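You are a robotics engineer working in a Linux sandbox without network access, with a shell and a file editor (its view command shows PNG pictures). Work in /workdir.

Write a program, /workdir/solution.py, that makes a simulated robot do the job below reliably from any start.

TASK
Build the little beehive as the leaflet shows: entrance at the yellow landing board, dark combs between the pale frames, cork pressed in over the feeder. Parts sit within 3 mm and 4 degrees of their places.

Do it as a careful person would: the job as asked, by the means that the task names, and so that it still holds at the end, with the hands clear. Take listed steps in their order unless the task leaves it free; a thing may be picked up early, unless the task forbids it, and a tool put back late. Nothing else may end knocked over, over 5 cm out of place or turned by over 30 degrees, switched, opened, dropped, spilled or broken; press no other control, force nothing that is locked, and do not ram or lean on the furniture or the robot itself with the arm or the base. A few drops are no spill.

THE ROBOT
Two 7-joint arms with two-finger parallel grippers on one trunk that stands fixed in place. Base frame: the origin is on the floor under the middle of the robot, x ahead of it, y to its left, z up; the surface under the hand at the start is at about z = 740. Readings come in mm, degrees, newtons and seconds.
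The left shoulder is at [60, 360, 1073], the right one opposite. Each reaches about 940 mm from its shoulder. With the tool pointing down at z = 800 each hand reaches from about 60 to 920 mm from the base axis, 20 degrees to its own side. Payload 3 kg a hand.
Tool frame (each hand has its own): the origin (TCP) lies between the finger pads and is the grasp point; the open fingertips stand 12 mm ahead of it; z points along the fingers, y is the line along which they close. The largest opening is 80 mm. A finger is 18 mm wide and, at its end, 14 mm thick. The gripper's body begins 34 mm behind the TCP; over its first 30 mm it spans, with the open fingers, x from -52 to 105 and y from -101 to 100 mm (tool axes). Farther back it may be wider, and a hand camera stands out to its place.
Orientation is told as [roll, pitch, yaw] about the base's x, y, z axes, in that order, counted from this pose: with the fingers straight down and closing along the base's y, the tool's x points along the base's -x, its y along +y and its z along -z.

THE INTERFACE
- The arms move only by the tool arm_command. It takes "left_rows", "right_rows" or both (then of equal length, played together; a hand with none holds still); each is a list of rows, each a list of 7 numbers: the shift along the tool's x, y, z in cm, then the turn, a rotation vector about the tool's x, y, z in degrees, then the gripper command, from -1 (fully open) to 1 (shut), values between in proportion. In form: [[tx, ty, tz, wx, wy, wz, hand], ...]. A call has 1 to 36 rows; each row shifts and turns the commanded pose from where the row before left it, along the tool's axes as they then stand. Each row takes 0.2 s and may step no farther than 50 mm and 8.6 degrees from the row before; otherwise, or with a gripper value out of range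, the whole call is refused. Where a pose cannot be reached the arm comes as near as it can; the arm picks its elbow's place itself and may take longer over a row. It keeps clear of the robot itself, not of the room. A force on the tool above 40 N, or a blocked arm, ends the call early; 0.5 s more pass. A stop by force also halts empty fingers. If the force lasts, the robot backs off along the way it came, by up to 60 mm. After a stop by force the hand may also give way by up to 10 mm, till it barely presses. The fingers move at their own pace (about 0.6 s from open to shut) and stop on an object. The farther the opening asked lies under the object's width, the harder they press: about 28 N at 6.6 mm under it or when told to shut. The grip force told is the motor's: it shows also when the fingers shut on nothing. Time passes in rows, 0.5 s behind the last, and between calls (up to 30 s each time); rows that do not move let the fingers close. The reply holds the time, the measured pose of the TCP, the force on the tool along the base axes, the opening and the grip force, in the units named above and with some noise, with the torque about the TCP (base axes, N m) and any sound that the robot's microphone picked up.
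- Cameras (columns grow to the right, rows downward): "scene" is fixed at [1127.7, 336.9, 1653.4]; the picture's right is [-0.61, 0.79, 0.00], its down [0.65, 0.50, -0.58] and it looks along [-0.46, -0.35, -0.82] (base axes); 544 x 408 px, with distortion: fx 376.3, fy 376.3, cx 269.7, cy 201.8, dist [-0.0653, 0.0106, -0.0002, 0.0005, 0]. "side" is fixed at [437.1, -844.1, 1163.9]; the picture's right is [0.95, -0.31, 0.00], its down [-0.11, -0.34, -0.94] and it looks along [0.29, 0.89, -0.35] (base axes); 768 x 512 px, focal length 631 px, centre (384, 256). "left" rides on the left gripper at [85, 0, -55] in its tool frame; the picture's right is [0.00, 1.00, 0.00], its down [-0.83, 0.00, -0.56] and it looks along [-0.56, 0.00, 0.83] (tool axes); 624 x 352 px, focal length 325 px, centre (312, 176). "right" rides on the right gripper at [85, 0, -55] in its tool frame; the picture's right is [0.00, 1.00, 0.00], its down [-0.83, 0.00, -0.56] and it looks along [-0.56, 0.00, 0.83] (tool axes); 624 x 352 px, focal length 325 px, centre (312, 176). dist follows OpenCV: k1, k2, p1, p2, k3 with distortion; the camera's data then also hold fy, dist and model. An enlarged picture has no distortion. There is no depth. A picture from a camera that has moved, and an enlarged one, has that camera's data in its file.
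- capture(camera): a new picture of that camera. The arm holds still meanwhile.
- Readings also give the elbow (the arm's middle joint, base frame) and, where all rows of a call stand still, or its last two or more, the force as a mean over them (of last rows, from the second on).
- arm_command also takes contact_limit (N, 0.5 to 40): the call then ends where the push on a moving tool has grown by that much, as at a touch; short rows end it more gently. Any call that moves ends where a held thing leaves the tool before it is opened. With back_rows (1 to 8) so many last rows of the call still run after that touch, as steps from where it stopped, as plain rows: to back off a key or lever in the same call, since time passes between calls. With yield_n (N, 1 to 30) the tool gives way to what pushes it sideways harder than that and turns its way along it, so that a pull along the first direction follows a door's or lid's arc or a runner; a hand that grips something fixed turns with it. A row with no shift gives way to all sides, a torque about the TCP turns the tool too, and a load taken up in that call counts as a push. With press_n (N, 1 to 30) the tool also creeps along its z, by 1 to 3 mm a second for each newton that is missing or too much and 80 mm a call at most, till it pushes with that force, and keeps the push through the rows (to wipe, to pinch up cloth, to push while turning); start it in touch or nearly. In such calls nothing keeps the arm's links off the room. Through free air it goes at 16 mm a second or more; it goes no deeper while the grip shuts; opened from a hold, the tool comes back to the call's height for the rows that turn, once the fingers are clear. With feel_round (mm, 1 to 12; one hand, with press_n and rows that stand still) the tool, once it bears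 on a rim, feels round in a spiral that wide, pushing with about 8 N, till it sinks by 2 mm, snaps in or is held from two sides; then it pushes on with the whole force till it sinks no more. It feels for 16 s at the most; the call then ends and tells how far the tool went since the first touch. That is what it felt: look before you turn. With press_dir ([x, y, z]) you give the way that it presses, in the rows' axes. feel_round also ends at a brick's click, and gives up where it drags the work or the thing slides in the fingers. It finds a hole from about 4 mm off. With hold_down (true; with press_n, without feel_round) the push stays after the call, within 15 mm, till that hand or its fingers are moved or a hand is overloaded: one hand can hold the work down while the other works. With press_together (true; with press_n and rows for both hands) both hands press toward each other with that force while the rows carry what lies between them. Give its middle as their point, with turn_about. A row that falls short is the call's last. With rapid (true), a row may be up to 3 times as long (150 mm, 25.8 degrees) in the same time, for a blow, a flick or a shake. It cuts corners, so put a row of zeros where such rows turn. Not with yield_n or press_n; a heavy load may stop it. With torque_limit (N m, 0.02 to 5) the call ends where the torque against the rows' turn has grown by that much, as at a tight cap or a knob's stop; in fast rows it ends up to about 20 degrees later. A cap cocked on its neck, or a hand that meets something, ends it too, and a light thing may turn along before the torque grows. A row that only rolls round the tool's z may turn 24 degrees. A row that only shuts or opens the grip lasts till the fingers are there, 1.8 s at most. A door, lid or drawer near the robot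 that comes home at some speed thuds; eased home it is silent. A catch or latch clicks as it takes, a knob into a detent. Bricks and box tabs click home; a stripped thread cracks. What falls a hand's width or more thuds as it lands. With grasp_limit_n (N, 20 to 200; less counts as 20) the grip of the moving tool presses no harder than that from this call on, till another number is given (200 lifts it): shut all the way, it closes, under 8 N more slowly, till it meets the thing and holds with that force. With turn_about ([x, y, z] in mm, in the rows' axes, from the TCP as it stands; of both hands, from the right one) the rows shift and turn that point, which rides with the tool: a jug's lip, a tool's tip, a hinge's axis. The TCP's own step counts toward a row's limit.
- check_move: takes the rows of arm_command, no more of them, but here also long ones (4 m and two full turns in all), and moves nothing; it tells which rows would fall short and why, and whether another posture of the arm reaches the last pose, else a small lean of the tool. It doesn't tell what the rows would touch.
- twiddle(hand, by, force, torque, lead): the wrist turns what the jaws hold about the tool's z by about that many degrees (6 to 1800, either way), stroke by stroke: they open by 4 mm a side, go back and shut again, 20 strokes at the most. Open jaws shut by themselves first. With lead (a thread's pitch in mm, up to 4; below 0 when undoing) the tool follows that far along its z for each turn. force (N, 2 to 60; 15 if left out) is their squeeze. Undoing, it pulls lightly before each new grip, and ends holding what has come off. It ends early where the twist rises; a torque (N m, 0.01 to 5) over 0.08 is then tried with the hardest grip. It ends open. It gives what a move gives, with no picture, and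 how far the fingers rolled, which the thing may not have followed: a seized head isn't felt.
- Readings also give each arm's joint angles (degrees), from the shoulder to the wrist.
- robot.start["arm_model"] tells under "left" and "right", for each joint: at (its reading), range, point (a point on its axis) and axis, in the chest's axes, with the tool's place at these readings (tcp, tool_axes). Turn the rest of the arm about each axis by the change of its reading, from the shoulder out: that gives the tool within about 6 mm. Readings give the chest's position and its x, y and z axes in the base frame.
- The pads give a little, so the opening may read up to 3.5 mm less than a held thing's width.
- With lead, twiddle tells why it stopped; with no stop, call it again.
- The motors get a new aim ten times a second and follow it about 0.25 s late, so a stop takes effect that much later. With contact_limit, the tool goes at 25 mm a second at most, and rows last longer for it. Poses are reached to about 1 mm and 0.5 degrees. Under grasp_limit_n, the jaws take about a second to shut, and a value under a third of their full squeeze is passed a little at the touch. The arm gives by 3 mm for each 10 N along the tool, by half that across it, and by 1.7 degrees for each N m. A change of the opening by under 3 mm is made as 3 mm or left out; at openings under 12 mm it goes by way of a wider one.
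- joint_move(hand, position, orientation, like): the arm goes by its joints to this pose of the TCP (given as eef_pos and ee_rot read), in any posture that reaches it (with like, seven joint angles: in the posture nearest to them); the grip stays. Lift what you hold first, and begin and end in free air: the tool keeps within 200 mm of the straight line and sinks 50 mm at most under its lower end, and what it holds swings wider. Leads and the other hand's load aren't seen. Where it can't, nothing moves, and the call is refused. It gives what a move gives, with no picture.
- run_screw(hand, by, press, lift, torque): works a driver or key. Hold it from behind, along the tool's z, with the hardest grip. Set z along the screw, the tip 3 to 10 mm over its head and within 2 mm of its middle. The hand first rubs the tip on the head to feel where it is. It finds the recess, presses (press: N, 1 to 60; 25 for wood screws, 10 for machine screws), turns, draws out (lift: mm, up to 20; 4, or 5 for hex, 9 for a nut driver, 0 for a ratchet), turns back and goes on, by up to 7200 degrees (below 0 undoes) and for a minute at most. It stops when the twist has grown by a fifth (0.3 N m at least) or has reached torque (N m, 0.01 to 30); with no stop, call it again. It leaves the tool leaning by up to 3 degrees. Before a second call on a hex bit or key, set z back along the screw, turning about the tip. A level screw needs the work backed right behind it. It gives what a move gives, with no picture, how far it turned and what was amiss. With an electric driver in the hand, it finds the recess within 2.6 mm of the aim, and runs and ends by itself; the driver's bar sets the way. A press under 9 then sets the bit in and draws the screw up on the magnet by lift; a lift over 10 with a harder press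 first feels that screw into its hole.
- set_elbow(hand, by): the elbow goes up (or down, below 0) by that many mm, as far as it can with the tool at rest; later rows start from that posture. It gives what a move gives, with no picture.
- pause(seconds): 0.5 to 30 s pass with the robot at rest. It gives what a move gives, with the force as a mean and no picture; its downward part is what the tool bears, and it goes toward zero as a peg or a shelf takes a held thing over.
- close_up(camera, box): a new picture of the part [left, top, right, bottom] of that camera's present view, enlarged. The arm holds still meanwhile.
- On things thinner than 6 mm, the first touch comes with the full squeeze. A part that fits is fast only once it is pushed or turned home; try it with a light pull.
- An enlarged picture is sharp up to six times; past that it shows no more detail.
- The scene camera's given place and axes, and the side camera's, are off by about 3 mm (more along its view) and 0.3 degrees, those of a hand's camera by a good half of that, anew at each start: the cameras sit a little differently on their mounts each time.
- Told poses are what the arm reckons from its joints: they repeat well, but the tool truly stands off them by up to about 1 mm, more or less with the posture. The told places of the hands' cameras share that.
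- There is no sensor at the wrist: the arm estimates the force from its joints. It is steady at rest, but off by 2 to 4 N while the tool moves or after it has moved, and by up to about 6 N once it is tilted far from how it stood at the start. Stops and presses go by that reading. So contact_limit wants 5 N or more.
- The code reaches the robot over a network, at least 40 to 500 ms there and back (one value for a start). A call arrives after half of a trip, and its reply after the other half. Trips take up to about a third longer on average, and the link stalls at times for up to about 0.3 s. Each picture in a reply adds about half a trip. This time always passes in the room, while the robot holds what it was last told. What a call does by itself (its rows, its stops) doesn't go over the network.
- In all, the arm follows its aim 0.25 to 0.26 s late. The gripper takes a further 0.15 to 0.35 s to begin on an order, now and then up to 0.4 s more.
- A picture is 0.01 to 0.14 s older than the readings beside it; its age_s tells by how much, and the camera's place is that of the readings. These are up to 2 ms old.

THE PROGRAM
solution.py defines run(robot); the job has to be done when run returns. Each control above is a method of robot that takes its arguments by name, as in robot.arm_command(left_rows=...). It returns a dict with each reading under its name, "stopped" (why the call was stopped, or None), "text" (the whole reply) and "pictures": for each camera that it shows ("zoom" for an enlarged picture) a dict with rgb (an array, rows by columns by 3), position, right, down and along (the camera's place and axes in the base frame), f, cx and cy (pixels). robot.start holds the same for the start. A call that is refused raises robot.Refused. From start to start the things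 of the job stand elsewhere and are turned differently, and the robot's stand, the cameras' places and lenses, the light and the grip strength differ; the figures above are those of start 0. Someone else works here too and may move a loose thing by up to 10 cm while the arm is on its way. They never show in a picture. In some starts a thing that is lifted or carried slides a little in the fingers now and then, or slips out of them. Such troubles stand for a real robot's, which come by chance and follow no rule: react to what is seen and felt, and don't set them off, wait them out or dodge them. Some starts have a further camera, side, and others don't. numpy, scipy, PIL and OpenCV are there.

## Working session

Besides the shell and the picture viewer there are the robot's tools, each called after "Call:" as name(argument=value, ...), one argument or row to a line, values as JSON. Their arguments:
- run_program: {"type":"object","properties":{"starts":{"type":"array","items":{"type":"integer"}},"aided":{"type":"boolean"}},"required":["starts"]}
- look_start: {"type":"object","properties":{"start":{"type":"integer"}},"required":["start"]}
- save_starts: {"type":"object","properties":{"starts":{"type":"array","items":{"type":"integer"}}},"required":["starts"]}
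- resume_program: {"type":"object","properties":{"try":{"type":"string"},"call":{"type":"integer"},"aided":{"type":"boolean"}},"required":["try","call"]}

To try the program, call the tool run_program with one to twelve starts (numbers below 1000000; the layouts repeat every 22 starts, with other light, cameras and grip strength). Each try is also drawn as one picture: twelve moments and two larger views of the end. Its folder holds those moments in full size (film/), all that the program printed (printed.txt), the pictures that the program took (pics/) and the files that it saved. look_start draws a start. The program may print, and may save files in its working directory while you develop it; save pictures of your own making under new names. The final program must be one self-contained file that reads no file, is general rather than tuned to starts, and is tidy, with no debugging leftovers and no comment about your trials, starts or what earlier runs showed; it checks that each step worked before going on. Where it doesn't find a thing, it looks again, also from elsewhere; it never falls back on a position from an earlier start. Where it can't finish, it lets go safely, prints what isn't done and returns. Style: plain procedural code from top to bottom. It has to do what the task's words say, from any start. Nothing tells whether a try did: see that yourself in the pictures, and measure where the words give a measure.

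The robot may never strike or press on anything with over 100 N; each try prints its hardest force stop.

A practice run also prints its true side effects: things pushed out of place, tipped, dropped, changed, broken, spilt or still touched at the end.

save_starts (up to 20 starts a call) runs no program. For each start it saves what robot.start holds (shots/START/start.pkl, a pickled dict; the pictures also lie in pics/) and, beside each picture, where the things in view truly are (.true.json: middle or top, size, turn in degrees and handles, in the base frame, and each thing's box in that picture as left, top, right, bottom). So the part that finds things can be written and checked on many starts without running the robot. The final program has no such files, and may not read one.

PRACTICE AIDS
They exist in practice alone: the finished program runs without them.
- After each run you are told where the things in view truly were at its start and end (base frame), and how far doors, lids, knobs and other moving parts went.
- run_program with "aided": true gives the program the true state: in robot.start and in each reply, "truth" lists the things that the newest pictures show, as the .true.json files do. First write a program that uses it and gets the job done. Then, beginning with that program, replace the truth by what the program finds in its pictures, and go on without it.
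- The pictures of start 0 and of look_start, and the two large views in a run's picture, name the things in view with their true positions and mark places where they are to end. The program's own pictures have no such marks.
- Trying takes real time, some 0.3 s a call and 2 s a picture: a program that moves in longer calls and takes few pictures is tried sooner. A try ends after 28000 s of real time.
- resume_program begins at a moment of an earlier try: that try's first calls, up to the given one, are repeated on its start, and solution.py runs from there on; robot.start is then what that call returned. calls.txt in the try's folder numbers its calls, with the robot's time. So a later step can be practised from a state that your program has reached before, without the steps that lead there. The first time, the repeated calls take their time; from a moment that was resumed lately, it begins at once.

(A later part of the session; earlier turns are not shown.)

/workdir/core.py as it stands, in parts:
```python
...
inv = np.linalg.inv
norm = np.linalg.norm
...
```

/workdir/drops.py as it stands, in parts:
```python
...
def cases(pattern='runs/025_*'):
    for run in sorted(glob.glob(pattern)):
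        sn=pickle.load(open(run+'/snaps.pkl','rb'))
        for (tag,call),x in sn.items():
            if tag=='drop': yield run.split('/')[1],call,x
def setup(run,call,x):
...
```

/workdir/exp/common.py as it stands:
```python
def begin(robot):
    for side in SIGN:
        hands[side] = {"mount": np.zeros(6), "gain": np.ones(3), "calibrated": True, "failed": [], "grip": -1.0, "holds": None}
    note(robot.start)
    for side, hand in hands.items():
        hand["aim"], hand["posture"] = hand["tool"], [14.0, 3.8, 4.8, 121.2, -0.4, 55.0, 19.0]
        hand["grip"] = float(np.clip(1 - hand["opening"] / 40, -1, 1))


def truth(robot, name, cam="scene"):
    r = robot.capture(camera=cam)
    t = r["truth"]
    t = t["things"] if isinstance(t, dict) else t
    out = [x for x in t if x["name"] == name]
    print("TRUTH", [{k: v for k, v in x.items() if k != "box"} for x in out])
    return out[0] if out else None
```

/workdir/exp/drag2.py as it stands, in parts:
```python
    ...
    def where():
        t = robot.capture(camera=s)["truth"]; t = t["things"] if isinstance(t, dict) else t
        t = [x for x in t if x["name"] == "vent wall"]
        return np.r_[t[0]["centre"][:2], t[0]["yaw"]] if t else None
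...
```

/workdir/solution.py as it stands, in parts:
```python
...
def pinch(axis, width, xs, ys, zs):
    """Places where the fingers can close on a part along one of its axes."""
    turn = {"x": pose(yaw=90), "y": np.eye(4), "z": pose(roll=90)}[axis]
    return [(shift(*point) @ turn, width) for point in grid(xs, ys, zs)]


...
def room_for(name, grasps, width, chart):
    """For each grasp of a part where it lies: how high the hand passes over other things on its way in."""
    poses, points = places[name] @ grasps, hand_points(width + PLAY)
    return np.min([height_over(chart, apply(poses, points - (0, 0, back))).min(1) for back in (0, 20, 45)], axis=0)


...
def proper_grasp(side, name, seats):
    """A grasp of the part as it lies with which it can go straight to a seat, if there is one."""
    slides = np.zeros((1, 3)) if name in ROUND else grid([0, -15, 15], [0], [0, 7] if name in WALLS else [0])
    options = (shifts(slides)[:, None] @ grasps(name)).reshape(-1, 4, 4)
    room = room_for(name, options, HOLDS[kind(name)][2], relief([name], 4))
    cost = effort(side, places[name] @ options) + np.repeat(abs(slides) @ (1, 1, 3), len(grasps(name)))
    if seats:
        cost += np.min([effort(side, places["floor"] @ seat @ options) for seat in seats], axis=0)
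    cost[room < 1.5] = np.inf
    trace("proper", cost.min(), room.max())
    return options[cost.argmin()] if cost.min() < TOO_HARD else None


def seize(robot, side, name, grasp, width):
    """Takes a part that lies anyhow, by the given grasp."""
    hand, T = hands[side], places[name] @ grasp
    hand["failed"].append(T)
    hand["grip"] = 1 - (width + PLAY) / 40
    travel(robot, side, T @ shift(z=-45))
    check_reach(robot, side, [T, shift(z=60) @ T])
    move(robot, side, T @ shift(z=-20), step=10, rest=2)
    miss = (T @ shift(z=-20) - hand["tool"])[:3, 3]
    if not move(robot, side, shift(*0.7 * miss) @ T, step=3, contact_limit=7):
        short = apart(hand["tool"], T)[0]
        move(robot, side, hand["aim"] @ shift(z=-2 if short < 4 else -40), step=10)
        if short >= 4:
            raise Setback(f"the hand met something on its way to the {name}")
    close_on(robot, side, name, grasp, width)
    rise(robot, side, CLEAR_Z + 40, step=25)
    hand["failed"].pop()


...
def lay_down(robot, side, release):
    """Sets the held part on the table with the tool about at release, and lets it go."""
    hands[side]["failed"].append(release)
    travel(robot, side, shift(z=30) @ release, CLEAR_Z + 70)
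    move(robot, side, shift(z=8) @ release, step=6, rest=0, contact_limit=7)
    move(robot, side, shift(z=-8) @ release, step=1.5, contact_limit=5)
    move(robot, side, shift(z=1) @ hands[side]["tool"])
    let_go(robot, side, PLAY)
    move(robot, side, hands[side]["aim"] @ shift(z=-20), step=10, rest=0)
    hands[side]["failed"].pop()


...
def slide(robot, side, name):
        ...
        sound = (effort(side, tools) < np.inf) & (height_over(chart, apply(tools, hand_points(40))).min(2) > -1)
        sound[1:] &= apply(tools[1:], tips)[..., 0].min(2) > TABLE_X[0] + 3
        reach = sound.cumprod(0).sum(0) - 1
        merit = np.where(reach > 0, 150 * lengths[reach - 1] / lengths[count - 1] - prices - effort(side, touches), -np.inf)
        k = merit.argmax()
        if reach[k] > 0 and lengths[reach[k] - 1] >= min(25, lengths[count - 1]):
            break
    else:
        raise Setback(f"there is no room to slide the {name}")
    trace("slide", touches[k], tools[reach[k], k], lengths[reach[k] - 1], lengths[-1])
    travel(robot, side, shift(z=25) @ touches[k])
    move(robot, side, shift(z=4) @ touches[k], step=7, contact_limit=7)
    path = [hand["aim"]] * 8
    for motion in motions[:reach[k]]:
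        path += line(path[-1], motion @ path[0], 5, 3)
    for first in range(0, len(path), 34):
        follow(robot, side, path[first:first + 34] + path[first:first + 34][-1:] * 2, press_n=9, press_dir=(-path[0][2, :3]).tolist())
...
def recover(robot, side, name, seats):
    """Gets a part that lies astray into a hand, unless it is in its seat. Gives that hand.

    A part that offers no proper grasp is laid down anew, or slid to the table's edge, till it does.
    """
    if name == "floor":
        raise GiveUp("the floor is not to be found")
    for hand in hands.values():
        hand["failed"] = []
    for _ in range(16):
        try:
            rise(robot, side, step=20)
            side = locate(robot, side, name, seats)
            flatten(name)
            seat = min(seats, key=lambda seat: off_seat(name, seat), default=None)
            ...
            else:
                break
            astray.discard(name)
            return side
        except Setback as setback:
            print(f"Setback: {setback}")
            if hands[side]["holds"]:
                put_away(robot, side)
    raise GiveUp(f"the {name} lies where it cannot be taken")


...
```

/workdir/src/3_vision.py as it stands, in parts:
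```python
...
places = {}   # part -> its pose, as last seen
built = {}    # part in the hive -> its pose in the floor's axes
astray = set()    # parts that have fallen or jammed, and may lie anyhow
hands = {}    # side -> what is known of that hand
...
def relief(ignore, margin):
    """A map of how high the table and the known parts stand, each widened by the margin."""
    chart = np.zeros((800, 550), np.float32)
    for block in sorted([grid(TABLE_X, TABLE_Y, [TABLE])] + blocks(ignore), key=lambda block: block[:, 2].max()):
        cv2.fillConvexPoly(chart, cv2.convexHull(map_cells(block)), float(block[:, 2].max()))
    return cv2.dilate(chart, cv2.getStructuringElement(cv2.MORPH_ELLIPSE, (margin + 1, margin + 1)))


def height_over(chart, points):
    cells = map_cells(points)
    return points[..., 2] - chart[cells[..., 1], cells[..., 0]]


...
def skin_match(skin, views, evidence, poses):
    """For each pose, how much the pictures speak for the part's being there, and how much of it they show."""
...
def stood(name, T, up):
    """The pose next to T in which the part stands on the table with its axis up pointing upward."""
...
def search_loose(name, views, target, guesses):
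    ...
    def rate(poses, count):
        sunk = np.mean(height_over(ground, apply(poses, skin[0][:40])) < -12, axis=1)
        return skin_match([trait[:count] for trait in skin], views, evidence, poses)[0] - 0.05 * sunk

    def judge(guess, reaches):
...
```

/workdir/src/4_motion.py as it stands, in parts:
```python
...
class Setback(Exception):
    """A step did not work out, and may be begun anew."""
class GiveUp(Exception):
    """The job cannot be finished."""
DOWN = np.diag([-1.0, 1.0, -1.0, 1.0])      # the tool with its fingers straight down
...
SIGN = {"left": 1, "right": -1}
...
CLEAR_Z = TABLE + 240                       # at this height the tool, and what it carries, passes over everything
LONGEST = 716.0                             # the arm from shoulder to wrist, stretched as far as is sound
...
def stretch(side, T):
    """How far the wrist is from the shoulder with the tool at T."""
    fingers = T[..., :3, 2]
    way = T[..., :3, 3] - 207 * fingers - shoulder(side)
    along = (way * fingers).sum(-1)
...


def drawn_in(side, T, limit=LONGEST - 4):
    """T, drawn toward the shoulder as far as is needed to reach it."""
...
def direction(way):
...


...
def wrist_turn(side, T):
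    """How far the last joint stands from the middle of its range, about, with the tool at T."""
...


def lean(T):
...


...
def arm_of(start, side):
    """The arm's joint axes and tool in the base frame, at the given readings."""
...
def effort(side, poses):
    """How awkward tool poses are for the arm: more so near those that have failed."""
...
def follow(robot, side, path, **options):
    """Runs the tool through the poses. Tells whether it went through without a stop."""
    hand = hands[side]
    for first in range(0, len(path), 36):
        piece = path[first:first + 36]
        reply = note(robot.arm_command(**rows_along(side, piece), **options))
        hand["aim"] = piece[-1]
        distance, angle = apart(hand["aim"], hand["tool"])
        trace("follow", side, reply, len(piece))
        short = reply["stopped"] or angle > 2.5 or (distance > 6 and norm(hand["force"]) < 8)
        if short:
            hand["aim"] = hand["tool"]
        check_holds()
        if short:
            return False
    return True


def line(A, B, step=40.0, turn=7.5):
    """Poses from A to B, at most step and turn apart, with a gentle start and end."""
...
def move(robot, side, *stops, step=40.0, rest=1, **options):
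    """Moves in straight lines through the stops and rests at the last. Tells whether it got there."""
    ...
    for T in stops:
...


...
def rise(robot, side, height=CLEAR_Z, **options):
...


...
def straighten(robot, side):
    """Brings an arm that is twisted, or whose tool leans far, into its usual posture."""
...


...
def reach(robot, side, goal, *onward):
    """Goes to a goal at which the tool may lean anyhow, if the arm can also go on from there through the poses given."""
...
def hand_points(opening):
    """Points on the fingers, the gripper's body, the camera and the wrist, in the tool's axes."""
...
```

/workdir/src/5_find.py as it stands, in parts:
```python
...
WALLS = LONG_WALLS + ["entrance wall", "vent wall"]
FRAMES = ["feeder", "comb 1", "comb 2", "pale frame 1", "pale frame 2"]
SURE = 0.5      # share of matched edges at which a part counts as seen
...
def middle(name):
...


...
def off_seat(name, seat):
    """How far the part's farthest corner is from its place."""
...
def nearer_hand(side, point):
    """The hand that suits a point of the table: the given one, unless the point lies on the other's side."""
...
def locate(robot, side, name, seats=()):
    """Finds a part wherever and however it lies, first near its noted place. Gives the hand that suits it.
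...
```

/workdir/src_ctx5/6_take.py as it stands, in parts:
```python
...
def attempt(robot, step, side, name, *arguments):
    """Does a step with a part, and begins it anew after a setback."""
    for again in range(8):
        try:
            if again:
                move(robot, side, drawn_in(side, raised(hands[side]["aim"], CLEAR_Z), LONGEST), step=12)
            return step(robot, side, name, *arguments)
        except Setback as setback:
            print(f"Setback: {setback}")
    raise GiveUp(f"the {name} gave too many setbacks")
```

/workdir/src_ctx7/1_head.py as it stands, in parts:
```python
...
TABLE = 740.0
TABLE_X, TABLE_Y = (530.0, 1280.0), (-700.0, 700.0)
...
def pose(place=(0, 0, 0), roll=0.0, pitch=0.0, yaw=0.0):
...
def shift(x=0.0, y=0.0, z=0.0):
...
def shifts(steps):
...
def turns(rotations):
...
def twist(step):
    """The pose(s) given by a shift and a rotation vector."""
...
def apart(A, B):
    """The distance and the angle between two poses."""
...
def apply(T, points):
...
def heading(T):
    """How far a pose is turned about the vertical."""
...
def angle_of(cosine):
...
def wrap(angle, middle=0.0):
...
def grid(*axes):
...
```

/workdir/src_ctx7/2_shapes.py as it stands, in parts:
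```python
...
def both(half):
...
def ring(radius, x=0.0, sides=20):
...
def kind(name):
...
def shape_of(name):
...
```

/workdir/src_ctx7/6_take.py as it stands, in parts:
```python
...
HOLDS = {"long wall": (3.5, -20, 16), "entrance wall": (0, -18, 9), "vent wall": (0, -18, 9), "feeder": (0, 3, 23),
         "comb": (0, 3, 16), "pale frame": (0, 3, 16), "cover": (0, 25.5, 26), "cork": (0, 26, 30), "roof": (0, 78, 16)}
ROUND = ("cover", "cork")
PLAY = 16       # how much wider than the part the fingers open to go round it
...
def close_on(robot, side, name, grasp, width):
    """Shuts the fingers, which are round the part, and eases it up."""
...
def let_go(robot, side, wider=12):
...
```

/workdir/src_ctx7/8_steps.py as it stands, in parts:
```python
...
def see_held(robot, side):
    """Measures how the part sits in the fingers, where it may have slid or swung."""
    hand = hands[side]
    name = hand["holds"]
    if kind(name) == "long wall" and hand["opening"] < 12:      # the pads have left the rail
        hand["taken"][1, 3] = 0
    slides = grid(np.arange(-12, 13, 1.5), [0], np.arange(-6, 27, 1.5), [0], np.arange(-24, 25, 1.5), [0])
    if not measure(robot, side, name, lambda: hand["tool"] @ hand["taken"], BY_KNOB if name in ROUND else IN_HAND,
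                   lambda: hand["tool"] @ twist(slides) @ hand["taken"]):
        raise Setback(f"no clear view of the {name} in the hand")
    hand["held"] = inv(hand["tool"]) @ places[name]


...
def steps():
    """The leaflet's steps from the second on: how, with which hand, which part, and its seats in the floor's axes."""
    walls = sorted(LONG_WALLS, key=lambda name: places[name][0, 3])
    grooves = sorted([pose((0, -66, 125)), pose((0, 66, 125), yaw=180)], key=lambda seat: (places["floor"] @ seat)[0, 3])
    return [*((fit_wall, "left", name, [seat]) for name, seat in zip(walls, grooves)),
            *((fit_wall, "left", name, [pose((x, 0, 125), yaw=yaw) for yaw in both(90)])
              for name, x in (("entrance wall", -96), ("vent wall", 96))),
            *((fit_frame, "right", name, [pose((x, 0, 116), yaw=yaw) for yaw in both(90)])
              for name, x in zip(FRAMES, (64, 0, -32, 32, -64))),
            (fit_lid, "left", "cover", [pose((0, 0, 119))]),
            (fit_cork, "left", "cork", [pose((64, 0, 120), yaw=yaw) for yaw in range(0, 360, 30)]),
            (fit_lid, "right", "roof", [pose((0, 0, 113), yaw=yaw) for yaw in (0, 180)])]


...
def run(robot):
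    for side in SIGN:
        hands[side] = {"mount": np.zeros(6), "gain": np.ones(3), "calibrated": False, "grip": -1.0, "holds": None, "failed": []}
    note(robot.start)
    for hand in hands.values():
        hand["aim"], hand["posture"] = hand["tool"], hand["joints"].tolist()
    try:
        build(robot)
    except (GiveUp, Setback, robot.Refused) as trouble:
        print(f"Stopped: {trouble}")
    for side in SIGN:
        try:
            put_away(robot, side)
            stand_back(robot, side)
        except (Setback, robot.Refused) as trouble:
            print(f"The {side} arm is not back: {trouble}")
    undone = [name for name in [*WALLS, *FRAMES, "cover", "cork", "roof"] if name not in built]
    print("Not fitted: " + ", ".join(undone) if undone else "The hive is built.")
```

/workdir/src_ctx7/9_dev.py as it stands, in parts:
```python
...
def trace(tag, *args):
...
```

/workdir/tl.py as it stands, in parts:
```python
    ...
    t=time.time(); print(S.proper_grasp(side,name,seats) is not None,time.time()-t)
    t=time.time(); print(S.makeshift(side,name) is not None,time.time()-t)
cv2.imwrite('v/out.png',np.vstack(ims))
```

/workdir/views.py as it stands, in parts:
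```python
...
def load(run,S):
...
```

```bash
cd /workdir && python3 - <<'E'
p='src/3_vision.py'; s=open(p).read()
s=s.replace('''        return skin_match([trait[:count] for trait in skin], views, evidence, poses)[0] - 0.05 * sunk
''','''        remote = np.maximum(0, norm(apply(poses, centre[None])[:, 0, :2] - target, axis=1) / 180 - 1)
        return skin_match([trait[:count] for trait in skin], views, evidence, poses)[0] - 0.05 * (sunk + remote)
''')
open(p,'w').write(s)
E
cat > src/7_recover.py <<'E'
# ---------------------------------------------------------------- getting a fallen part back

def pinch(axis, width, xs, ys, zs):
    """Places where the fingers can close on a part along one of its axes."""
    turn = {"x": pose(yaw=90), "y": np.eye(4), "z": pose(roll=90)}[axis]
    return [(shift(*point) @ turn, width) for point in grid(xs, ys, zs)]


def frame_pinches(width):
    return pinch("y", width, [-20, 20], [0], [-8, -81]) + pinch("y", width, both(42), [0], [-12, -45, -81])


SHORT_WALL_PINCHES = pinch("y", 9, both(45), [0], [-13, -52, -85]) + pinch("y", 9, [0], [0], [-13, -86])
PINCHES = {"long wall": (pinch("y", 16, [-74, -32, 32, 74], [3.5], [-20]) + pinch("y", 9, [-75, -30, 30, 75], [0], [-91])
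                         + pinch("y", 9, both(75), [0], [-55])),
           "entrance wall": SHORT_WALL_PINCHES, "vent wall": SHORT_WALL_PINCHES,
           "feeder": frame_pinches(24), "comb": frame_pinches(15.6), "pale frame": frame_pinches(15.6),
           "cover": (pinch("x", 26, [0], [0], [26]) + pinch("y", 26, [0], [0], [26])
                     + pinch("z", 6, both(97), [-50, 0, 50], [9]) + pinch("z", 6, [-70, 0, 70], both(72), [9])),
           "cork": [(pose((0, 0, 18), yaw=yaw), 30) for yaw in range(0, 180, 15)],
           "roof": pinch("y", 16, [-100, -50, 0, 50, 100], [0], [74])}
TOO_HARD = 250      # the cost above which a way is not tried
EDGE_LINE = TABLE_X[0] + 19     # a flat part whose middle is here can be taken by what overhangs the table


def room_for(name, grasps, width):
    """For each grasp of a part where it lies: how high the hand passes over other things on its way in."""
    poses, points, chart = places[name] @ grasps, hand_points(width + PLAY), relief([name], 2)
    room = [height_over(chart, apply(poses, points - (0, 0, back))).min(1) for back in (0, 20, 40)]
    return np.min(room + [height_over(relief([], 2), apply(poses, points - (0, 0, 60))).min(1)], axis=0)


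def fits_round(name, grasps, width):
    """Whether the hand gets to each grasp without meeting the part itself."""
    points = apply(grasps, np.concatenate([hand_points(width + PLAY) - (0, 0, back) for back in (0, 15)]))
    return np.all([(points @ planes[:, :3].T - planes[:, 3]).max(2).min(1) > 1 for planes in shape_of(name)["solids"]], axis=0)


def proper_grasp(side, name, seats):
    """A grasp of the part as it lies with which it can go straight to a seat, if there is one."""
    slides = np.zeros((1, 3)) if name in ROUND else grid([0, -15, 15, -30, 30], [0], [0, 6] if name in WALLS else [0])
    options = (shifts(slides)[:, None] @ grasps(name)).reshape(-1, 4, 4)
    room = room_for(name, options, HOLDS[kind(name)][2])
    cost = effort(side, places[name] @ options) + np.repeat(abs(slides) @ (1, 1, 3), len(grasps(name)))
    if seats:
        cost += np.min([effort(side, places["floor"] @ seat @ options) for seat in seats], axis=0)
    cost[room < 1] = np.inf
    trace("proper", cost.min(), room.max())
    return options[cost.argmin()] if cost.min() < TOO_HARD else None


def seize(robot, side, name, grasp, width):
    """Takes a part that lies anyhow, by the given grasp."""
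    hand, T = hands[side], places[name] @ grasp
    hand["failed"].append(T)
    hand["grip"] = 1 - (width + PLAY) / 40
    reach(robot, side, T @ shift(z=-60), T, drawn_in(side, shift(z=60) @ T))
    if not move(robot, side, T @ shift(z=-32), step=5, rest=2, contact_limit=8):
        raise Setback(f"the hand met something on its way to the {name}")
    miss = (T @ shift(z=-32) - hand["tool"])[:3, 3]
    if not move(robot, side, shift(*0.7 * miss) @ T, step=3, contact_limit=7):
        short = apart(hand["tool"], T)[0]
        move(robot, side, hand["aim"] @ shift(z=-1 if short < 4 else -50), step=10)
        if short >= 4:
            raise Setback(f"the hand met something at the {name}")
    close_on(robot, side, name, grasp, width)
    rise(robot, side, CLEAR_Z + 40, step=25)
    hand["failed"].pop()


def rests(name):
    """The ways in which a part stands by itself: its pose on the table, and what it costs to go on from there."""
    ups = [((0, 0, 1), 0)]
    if name in WALLS + FRAMES:
        ups += [((way, 0, 0), 90) for way in both(1)]
    if name == "cork":
        ups += [((*way, 0), 90) for way in ring(1, sides=12)]
    return [(stood(name, shift(*-shape_of(name)["bounds"].mean(0)), up), price) for up, price in ups]


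def release_for(side, name, grasp, width):
    """The best tool pose at which to stand down a part that is held by the grasp, and its cost."""
    spots = twist(grid(np.arange(600, 800, 30), np.arange(140, 640, 35) * SIGN[side], [0], [0], [0], np.arange(0, 360, 30)))
    best, charts = (np.inf, None), [relief([name], margin) for margin in (4, 20, 50)]
    for rest, price in rests(name):
        if lean(rest @ grasp) > 95 or price > best[0]:
            continue
        points = apply(spots @ rest, shape_of(name)["points"][::3])
        cramped = [(points[..., 2] - height_over(chart, points) != TABLE).any(1) for chart in charts]
        tools = spots @ rest @ grasp
        hand = np.concatenate([hand_points(width + PLAY) - (0, 0, back) for back in (0, 50)])
        free = np.flatnonzero(~cramped[0] & (points[..., 0].min(1) > TABLE_X[0] + 10))
        free = free[height_over(charts[0], apply(tools[free], hand)).min(1) > 2]
        cost = (price + effort(side, tools[free]) + 25 * np.sum(cramped, axis=0)[free]
                + 0.04 * norm(tools[free, :2, 3] - (670, middle(name)[1]), axis=1))
        if cost.min(initial=np.inf) < best[0]:
            best = cost.min(), tools[free][cost.argmin()]
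    return best


def makeshift(side, name):
    """A pinch of the part as it lies, the part's width there and where to stand it down, if there is such a way."""
    ways = np.array([pose(pitch=pitch) @ pose(yaw=yaw) @ shift(z=-back)
                     for pitch, yaw, back in grid(np.arange(0, 360, 7.5), (0, 180), (0, 4, 8))])
    backs, standing, options = norm(ways[:, :3, 3], axis=1), rests(name), []
    for place, width in PINCHES[kind(name)]:
        grasps = place @ ways
        onward = np.min([np.where(lean(rest @ grasps) < 95, price + 0.8 * lean(rest @ grasps), np.inf)
                         for rest, price in standing], axis=0)
        sound = np.flatnonzero((onward < np.inf) & (lean(places[name] @ grasps) < 100))
        sound = sound[room_for(name, grasps[sound], width) > 1]
        sound = sound[fits_round(name, grasps[sound], width)]
        prices = effort(side, places[name] @ grasps[sound]) + 4 * backs[sound] + 0.1 * norm(place[:2, 3])
        options += [(price + onward[k], price, grasps[k], width) for k, price in zip(sound, prices)]
    best, found = (TOO_HARD, None), 0
    for _, price, grasp, width in sorted(options, key=lambda option: option[0])[:60]:
        if price < best[0] and found < 8:
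            cost, release = release_for(side, name, grasp, width)
            found += release is not None
            if price + cost < best[0]:
                best = price + cost, (grasp, width, release)
    trace("makeshift", len(options), best[0], *(best[1] or ()))
    return best[1]


def stand_down(robot, side, release):
    """Sets the held part on the table with the tool about at release, and lets it go."""
    hands[side]["failed"].append(release)
    reach(robot, side, shift(z=40) @ release, release, release @ shift(z=-50))
    if move(robot, side, shift(z=6) @ release, step=5, rest=0, contact_limit=7):
        move(robot, side, shift(z=-10) @ release, step=1.5, contact_limit=5)
    move(robot, side, shift(z=0.3) @ hands[side]["tool"], rest=2)
    let_go(robot, side, PLAY)
    move(robot, side, hands[side]["aim"] @ shift(z=-25), step=10, rest=0)
    hands[side]["failed"].pop()


def put_away(robot, side):
    """Stands the part that a hand holds on a free spot of the table."""
    hand = hands[side]
    for _ in range(5):
        if hand["holds"]:
            astray.add(hand["holds"])
            release = release_for(side, hand["holds"], inv(hand["held"]), hand["opening"])[1]
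            try:
                if release is not None:
                    stand_down(robot, side, release)
            except Setback as setback:
                print(f"Setback: {setback}")
    if hand["holds"]:
        raise GiveUp(f"there is no room to put the {hand['holds']} down")


def slide_ways(side, name, chart):
    """Ways to slide a part to the table's edge, the best first: rows of motions in the base frame, and their lengths."""
    dice, centre, count = np.random.default_rng(len(hands[side]["failed"])), middle(name), 3000
    ys, leads = grid(np.arange(60, 640, 15) * SIGN[side], (-30, -15, 0, 15, 30)).T
    ends = shifts(np.c_[np.full(len(ys), TABLE_X[0] - 15), ys, np.full(len(ys), TABLE)]) @ turns(np.outer(leads, (0, 0, 1)))
    prices = np.min([effort(side, ends @ pose(pitch=-90) @ pose(yaw=yaw) @ DOWN) for yaw in both(90)], axis=0)
    chosen = dice.choice(np.flatnonzero(prices < np.inf), count)
    turn = wrap(180 + leads[chosen] - direction(places[name][:3, 2]))
    done = turn * np.clip(dice.uniform(-0.5, 2.5, count), 0, 1)
    goals = np.c_[np.full(count, EDGE_LINE - centre[0]), ys[chosen] - centre[1], done]
    vias = goals * dice.random((count, 3)) + dice.normal(size=goals.shape) * (60, 60, 20) * dice.integers(0, 2, (count, 1))
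    vias[:count // 5] = goals[:count // 5] / 2
    shares = np.linspace(0, 1, 13)[1:, None]
    ways = np.concatenate([vias[:, None] * shares, vias[:, None] + (goals - vias)[:, None] * shares], 1)
    motions = twist(np.insert(ways, [2, 2, 2], 0, axis=2) + (*centre, 0, 0, 0)) @ shift(*-centre)
    points = apply(motions @ places[name], shape_of(name)["points"][::7])
    height = height_over(chart, points)
    steps = norm(np.diff(ways, axis=1, prepend=0), axis=2)
    blocked = (height < -3).sum(2) + 0.1 * (points[..., 2] - height > TABLE + 1).sum(2)
    cost = prices[chosen] + 0.7 * abs(turn - done) + (steps * (0.1 + 0.6 * blocked)).sum(1)
    cost[(ways[..., 0] + centre[0]).min(1) < min(EDGE_LINE, centre[0]) - 1] = np.inf
    best = np.argsort(cost)[:60]
    trace("ways", cost[best[0]], goals[best[0]], vias[best[0]], blocked[best[0]])
    return motions[best], steps[best].cumsum(1)


def touches_on(name, opening):
    """Tool poses with both fingertips on the upper face of a wall or frame, and how poor each is."""
    T, bounds = places[name], shape_of(name)["bounds"]
    face = T @ shift(0, np.sign(T[2, 1]) * -bounds[0, 1], bounds[0, 2] / 2)
    x, z, yaw, pitch = grid([0, -12, 12, -35, 35], [0, -12, 12, -30, 30], np.arange(0, 360, 22.5), [0, -20, 20, -38, 38]).T
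    touches = (shifts(apply(face, np.c_[x, 0 * x, z])) @ turns(np.outer(yaw, (0, 0, 1))) @ turns(np.outer(pitch, (0, 1, 0)))
               @ DOWN @ shift(z=-12))
    tips = apply(touches, grid([0], both(opening / 2 + 4), [12]))
    drops = (tips - face[:3, 3]) @ face[:3, 1] / face[2, 1]
    under = apply(inv(face), tips - drops[..., None] * (0, 0, 1))[..., [0, 2]]
    on_face = (abs(under) < (bounds[1, 0] - 10 * (name in FRAMES) - 3, -bounds[0, 2] / 2 - 3)).all((1, 2))
    touches = shifts(np.outer(9 * np.sin(np.radians(abs(pitch))) - drops.min(1), (0, 0, 1))) @ touches
    return touches[on_face], (np.hypot(x, z) + 3 * np.ptp(drops, axis=1) + 0.4 * abs(pitch))[on_face]


def plan_slide(side, name):
    """The opening of the fingers, and the tool's poses along the first stretch of a way to the table's edge."""
    chart, slope = relief([name], 4), angle_of(abs(places[name][2, 1]))
    most = 260 if slope < 8 and middle(name)[2] < TABLE + 16 else 70
    starts = {}
    for opening in (80, 30):
        touches, prices = touches_on(name, opening)
        clear = np.flatnonzero(height_over(chart, apply(touches, hand_points(opening))).min(1) > -1)
        prices = prices[clear] + effort(side, touches[clear])
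        best = np.argsort(prices)[:min(150, np.sum(prices < TOO_HARD))]
        starts[opening] = touches[clear[best]], prices[best]
    for motions, lengths in zip(*slide_ways(side, name, chart)):
        count, options = max(1, np.sum(lengths <= most)), []
        for opening, (touches, prices) in starts.items():
            tools = np.r_[[np.eye(4)], motions[:count]][:, None] @ touches
            sound = (stretch(side, tools) < LONGEST - 4) & (abs(wrist_turn(side, tools)) < 155)
            sound &= height_over(chart, apply(tools, hand_points(opening))).min(2) > -1
            sound &= apply(tools, grid([0], both(opening / 2), [12]))[..., 0].min(2) > TABLE_X[0]
            poor = prices + (opening < 80) * (10 + abs(heading(motions[count - 1])))
            options += [(200 * lengths[far - 1] / lengths[count - 1] - poor[k], opening, tools[:far + 1, k])
                        for k, far in enumerate(sound.cumprod(0).sum(0) - 1)
                        if far > 0 and lengths[far - 1] >= min(25, lengths[count - 1])]
        if options and slope < 55:
            return max(options, key=lambda option: option[0])[1:]
    raise Setback(f"there is no room to slide the {name}")


def slide(robot, side, name):
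    """Presses the open fingertips on a wall or frame and slides it, briskly enough for them not to creep on it."""
    hand = hands[side]
    opening, tools = plan_slide(side, name)
    trace("slide", opening, tools[0], tools[-1])
    hand["grip"] = 1 - opening / 40
    hand["failed"].append(tools[0])
    reach(robot, side, shift(z=35) @ tools[0], *tools[::-4][::-1])
    move(robot, side, shift(z=4) @ tools[0], step=6, contact_limit=7)
    tools = tools @ inv(tools[0]) @ hand["aim"]
    fine = [T for A, B in zip(tools, tools[1:]) for T in line(A, B, 1, 0.7)]
    path = [tools[0]] * 8
    for T, onward in zip(fine, fine[1:]):
        if max(np.divide(apart(path[-1], onward), (13, 8.4))) > 1 and len(path) < 33:
            path.append(T)
    path += [T] * 2 if len(path) < 33 else path[-1:] * 2
    follow(robot, side, path, press_n=12, press_dir=(-path[0][2, :3]).tolist())
    move(robot, side, shift(z=45) @ hand["aim"], step=10, rest=2)
    hand["aim"], places[name] = hand["tool"], path[-1] @ inv(path[0]) @ places[name]
    hand["failed"].pop()


def recover(robot, side, name, seats):
    """Gets a part that lies astray into a hand, unless it is in its seat. Gives that hand.

    A part that offers no proper grasp is stood down anew, or slid to the table's edge, till it does.
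    """
    if name == "floor":
        raise GiveUp("the floor is not to be found")
    for hand in hands.values():
        hand["failed"] = []
    for _ in range(20):
        try:
            put_away(robot, side)
            rise(robot, side, step=20)
            side = locate(robot, side, name, seats)
            seat = min(seats, key=lambda seat: off_seat(name, seat), default=None)
            if seats and off_seat(name, seat) < 2.5:
                built[name] = seat
            elif (grasp := proper_grasp(side, name, seats)) is not None:
                seize(robot, side, name, grasp, HOLDS[kind(name)][2])
                straighten(robot, side)
            elif way := makeshift(side, name):
                seize(robot, side, name, *way[:2])
                stand_down(robot, side, way[2])
                continue
            elif name in WALLS + FRAMES:
                slide(robot, side, name)
                continue
            else:
                break
            astray.discard(name)
            return side
        except Setback as setback:
            print(f"Setback: {setback}")
    raise GiveUp(f"the {name} lies where it cannot be taken")


def attempt(robot, step, side, name, seats=()):
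    """Does a step with a part, and begins it anew after a setback."""
    for again in range(8):
        try:
            if name in astray:
                side = recover(robot, side, name, seats)
            elif again:
                rise(robot, side, step=12)
            if name not in built:
                step(robot, side, name, seats)
            return
        except Setback as setback:
            print(f"Setback: {setback}")
    raise GiveUp(f"the {name} gave too many setbacks")


E
python3 - <<'E'
p='/workdir/src/8_steps.py'; s=open(p).read()
s=s.replace('''"holds": None, "failed": []}
''','''"holds": None, "failed": [],
                       "arm": arm_of(robot.start, side)}
''').replace('''hand["aim"], hand["posture"] = hand["tool"], hand["joints"].tolist()''','''hand["aim"] = hand["tool"]''')
s=s.replace("except (Setback, robot.Refused) as trouble:\n            print(f\"The {side}","except (GiveUp, Setback, robot.Refused) as trouble:\n            print(f\"The {side}")
open(p,'w').write(s)
E
sh build.sh
cat > tplan.py <<'E'
"""plans recovery offline for the recorded drop cases at their true poses"""
import sys,time,pickle,numpy as np,solution as S,drops
C=list(drops.cases()); TT=pickle.load(open('v/loose_truth.pkl','rb'))
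start=pickle.load(open('runs/027_start66/replies.pkl','rb'))[0]
for k in map(int,sys.argv[1:]) if len(sys.argv)>1 else range(len(C)):
    side,name,seats,vs,t,target=drops.setup(*C[k]); S.places[name]=TT[k]
    for s in S.hands: S.hands[s].update(arm=S.arm_of(start,s),failed=[])
    side=S.nearer_hand(side,S.middle(name)); t0=time.time()
    print('==',k,name,side,S.middle(name).round(),round(S.angle_of(TT[k][2,2])))
    if S.proper_grasp(side,name,seats) is None and not S.makeshift(side,name) and name in S.WALLS+S.FRAMES:
        try: o,tools=S.plan_slide(side,name); S.trace('slide',o,tools[0],tools[-1])
        except S.Setback as e: print(e)
    print('   ',round(time.time()-t0,1),'s')
E
python3 tplan.py 2>&1 | cut -c1-200 | paste -s -d' ' | sed 's/== /\n/g; s/#0 //g; s/  */ /g'
```

```text
0 entrance wall left [596. 228. 798.] 90 proper 78.26 34.05 0.2 s 
1 pale frame 2 right [ 655. -130. 785.] 0 proper inf -2.25 makeshift 3 169.69 [-49.9 0. -11. 180. -82.5 0. ] 15.60 [ 575. -638.2 818. 180. -82.5 60. ] 1.0 s 
2 cork left [629. 255. 752.] 1 proper 1.93 13.77 0.8 s 
3 roof right [ 888. -290. 780.] 0 proper inf 60.78 makeshift 222 250 0.6 s 
4 long wall 1 left [751. 289. 802.] 2 proper 46.63 6.19 0.1 s 
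5 comb 2 left [650. 63. 768.] 89 proper inf -126.88 makeshift 0 250 ways 522.25 [-101.44 -2.56 0. ] [-67.91 -25.25 -21.3 ] [ 9.6 10.3 8.8 7.8 6.5 5.1 6.1 6.4 5.9 3.7 3.5 3.4 4.3 5.2 5.1 4.9 5.8 5.6 4.2 1.8 1.7 1.7 1.5 1.5] slide 30 [ 655.8 48.8 789.9 -180. -20. 67.5] [625.3 37.6 789.9 180. -20. 58.6] 1.0 s 
6 roof right [ 791. -227. 780.] 0 proper 2.75 60.94 0.2 s 
7 long wall 2 left [729. -1. 812.] 1 proper 4.62 28.15 0.1 s 
8 comb 1 right [655. -70. 768.] 90 proper inf -94.90 makeshift 0 250 ways 930.55 [-105.6 -34.81 -123.5 ] [-52.8 -17.41 -61.75] [ 4.6 9.6 10.6 10.6 12.3 13.3 12.2 12. 10.8 10.6 7.2 7.1 6.8 6.2 6.1 5.9 5.8 5.7 5.7 6.7 6.5 5.4 6.3 6.9] there is no room to slide the comb 1 0.9 s 
9 roof right [ 709. -117. 846.] 32 proper inf -13.18 makeshift 84 46.25 [-100. 0. 74. 180. 0. 0.] 16 [ 806.6 -510. 814. -180. 0. -150. ] 1.7 s 
10 entrance wall left [683. 168. 805.] 15 proper 8.61 10.91 0.2 s 
11 feeder right [ 709. -332. 785.] 63 proper inf -83.20 makeshift 0 250 ways 1268.92 [-159.58 -27.53 0. ] [-14.95 -20.75 0. ] [23.4 19.1 14.9 15.1 12.1 12.4 12.3 12.3 9.2 8.2 9.2 8.2 8.7 9.2 10.3 13.8 14.7 13.8 11.6 10.1 9.5 9. 7.7 6.3] slide 30 [ 714.1 -311.2 823.1 180. 0. -67.5] [ 663. -333.7 823.1 180. 0. -67.5] 1.1 s 
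12 cork left [651. -53. 873.] 1 proper 1.76 3.53 0.8 s 
13 roof right [ 926. -102. 779.] 153 proper inf -363.29 makeshift 0 250 0.2 s 
14 long wall 2 left [756. 211. 800.] 55 proper inf 14.87 makeshift 11 250 ways 491.04 [-207.09 -0.66 -102.15] [-103.55 -0.33 -51.07] [6.7 4.5 3.3 3.2 4.2 4.6 4.5 5.3 3.8 4. 4.4 3.5 3.6 2.9 2.7 2.9 1.9 2.1 1.8 0.7 1.7 0. 0. 0. ] slide 80 [771.9 192.7 835.3 180. 0. 157.5] [700.5 187. 835.3 180. 0. 127.7] 1.3 s 
15 pale frame 1 right [ 637. -339. 793.] 27 proper inf -27.63 makeshift 0 250 ways 1531.61 [ -87.69 -231.33 78.98] [ 1.45 -295.53 34.79] [51.9 32.8 8. 1.6 0.1 0. 0. 0. 0. 0. 0. 0. 0. 0. 0. 0. 0. 0. 0. 0. 0. 0. 0. 0. ] there is no room to slide the pale frame 1 1.0 s 
16 roof right [ 772. -114. 827.] 40 proper inf 23.53 makeshift 144 195.06 [-100. 0. 74. 180. -90. 0.] 16 [ 663.4 -610. 814. -150. -90. 0. ] 1.6 s 
17 entrance wall left [735. 192. 761.] 82 proper inf -98.97 makeshift 0 250 ways 315.39 [-185.66 -11.61 -175.27] [-172.1 -0.83 -91.65] [6. 6. 5.9 1.3 0.3 2.5 1.3 0.1 0.2 0.5 0.3 0. 0. 0. 0. 0. 0. 0. 0. 0. 0. 0. 0. 0. ] slide 80 [750.5 185.2 778.5 180. 0. 67.5] [687.6 177.7 778.5 180. 0. 36.9] 0.9 s 
18 pale frame 1 right [ 661. -154. 785.] 0 proper inf -45.03 makeshift 0 250 ways 81.59 [-111.9 -26.31 62.23] [-73.71 -2.2 21.28] [0. 0. 0. 0. 0. 0. 0. 0. 0. 0. 0. 0. 0. 0. 0. 0. 0. 0. 0. 0. 0. 0. 0. 0.] there is no room to slide the pale frame 1 0.8 s 
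19 cork left [649. 153. 752.] 0 proper 2.63 13.75 0.8 s 
20 roof right [ 768. -119. 834.] 52 proper inf 12.08 makeshift 184 95.35 [102. 0. 77.5 180. 30. 0. ] 16 [ 691.7 -576. 817.5 -180. 30. -150. ] 1.1 s
```

```bash
cd /workdir && ls && wc -l src/*.py && cat build.sh mkexp.sh
```

```text
build.sh
cols.py
cols2.py
cols3.py
cols4.py
core.py
dev.py
drops.py
exp
fit_floor.py
fit_rest.py
fit_u.py
kin.py
leaf.py
lib0.py
mkexp.sh
mktruth.py
mont.py
mos.py
oldstate.py
ov.py
pics
replay.py
runs
shots
solution.py
solution_main.py
src
src_ctx3
src_ctx4
src_ctx5
src_ctx6
src_ctx7
start0
tab.py
tile.py
tl.py
tloose.py
tplan.py
truthlib.py
tsearch.py
tsurvey.py
v
views.py
vt.py
    77 src/1_head.py
   221 src/2_shapes.py
   445 src/3_vision.py
   328 src/4_motion.py
   197 src/5_find.py
    95 src/6_take.py
   295 src/7_recover.py
   340 src/8_steps.py
   104 src/9_dev.py
  2102 total
cat src/[1-9]*.py > solution.py; python3 -c "import solution"
#!/bin/sh
cat src/[1-9]*.py exp/common.py exp/$1.py > solution.py
```

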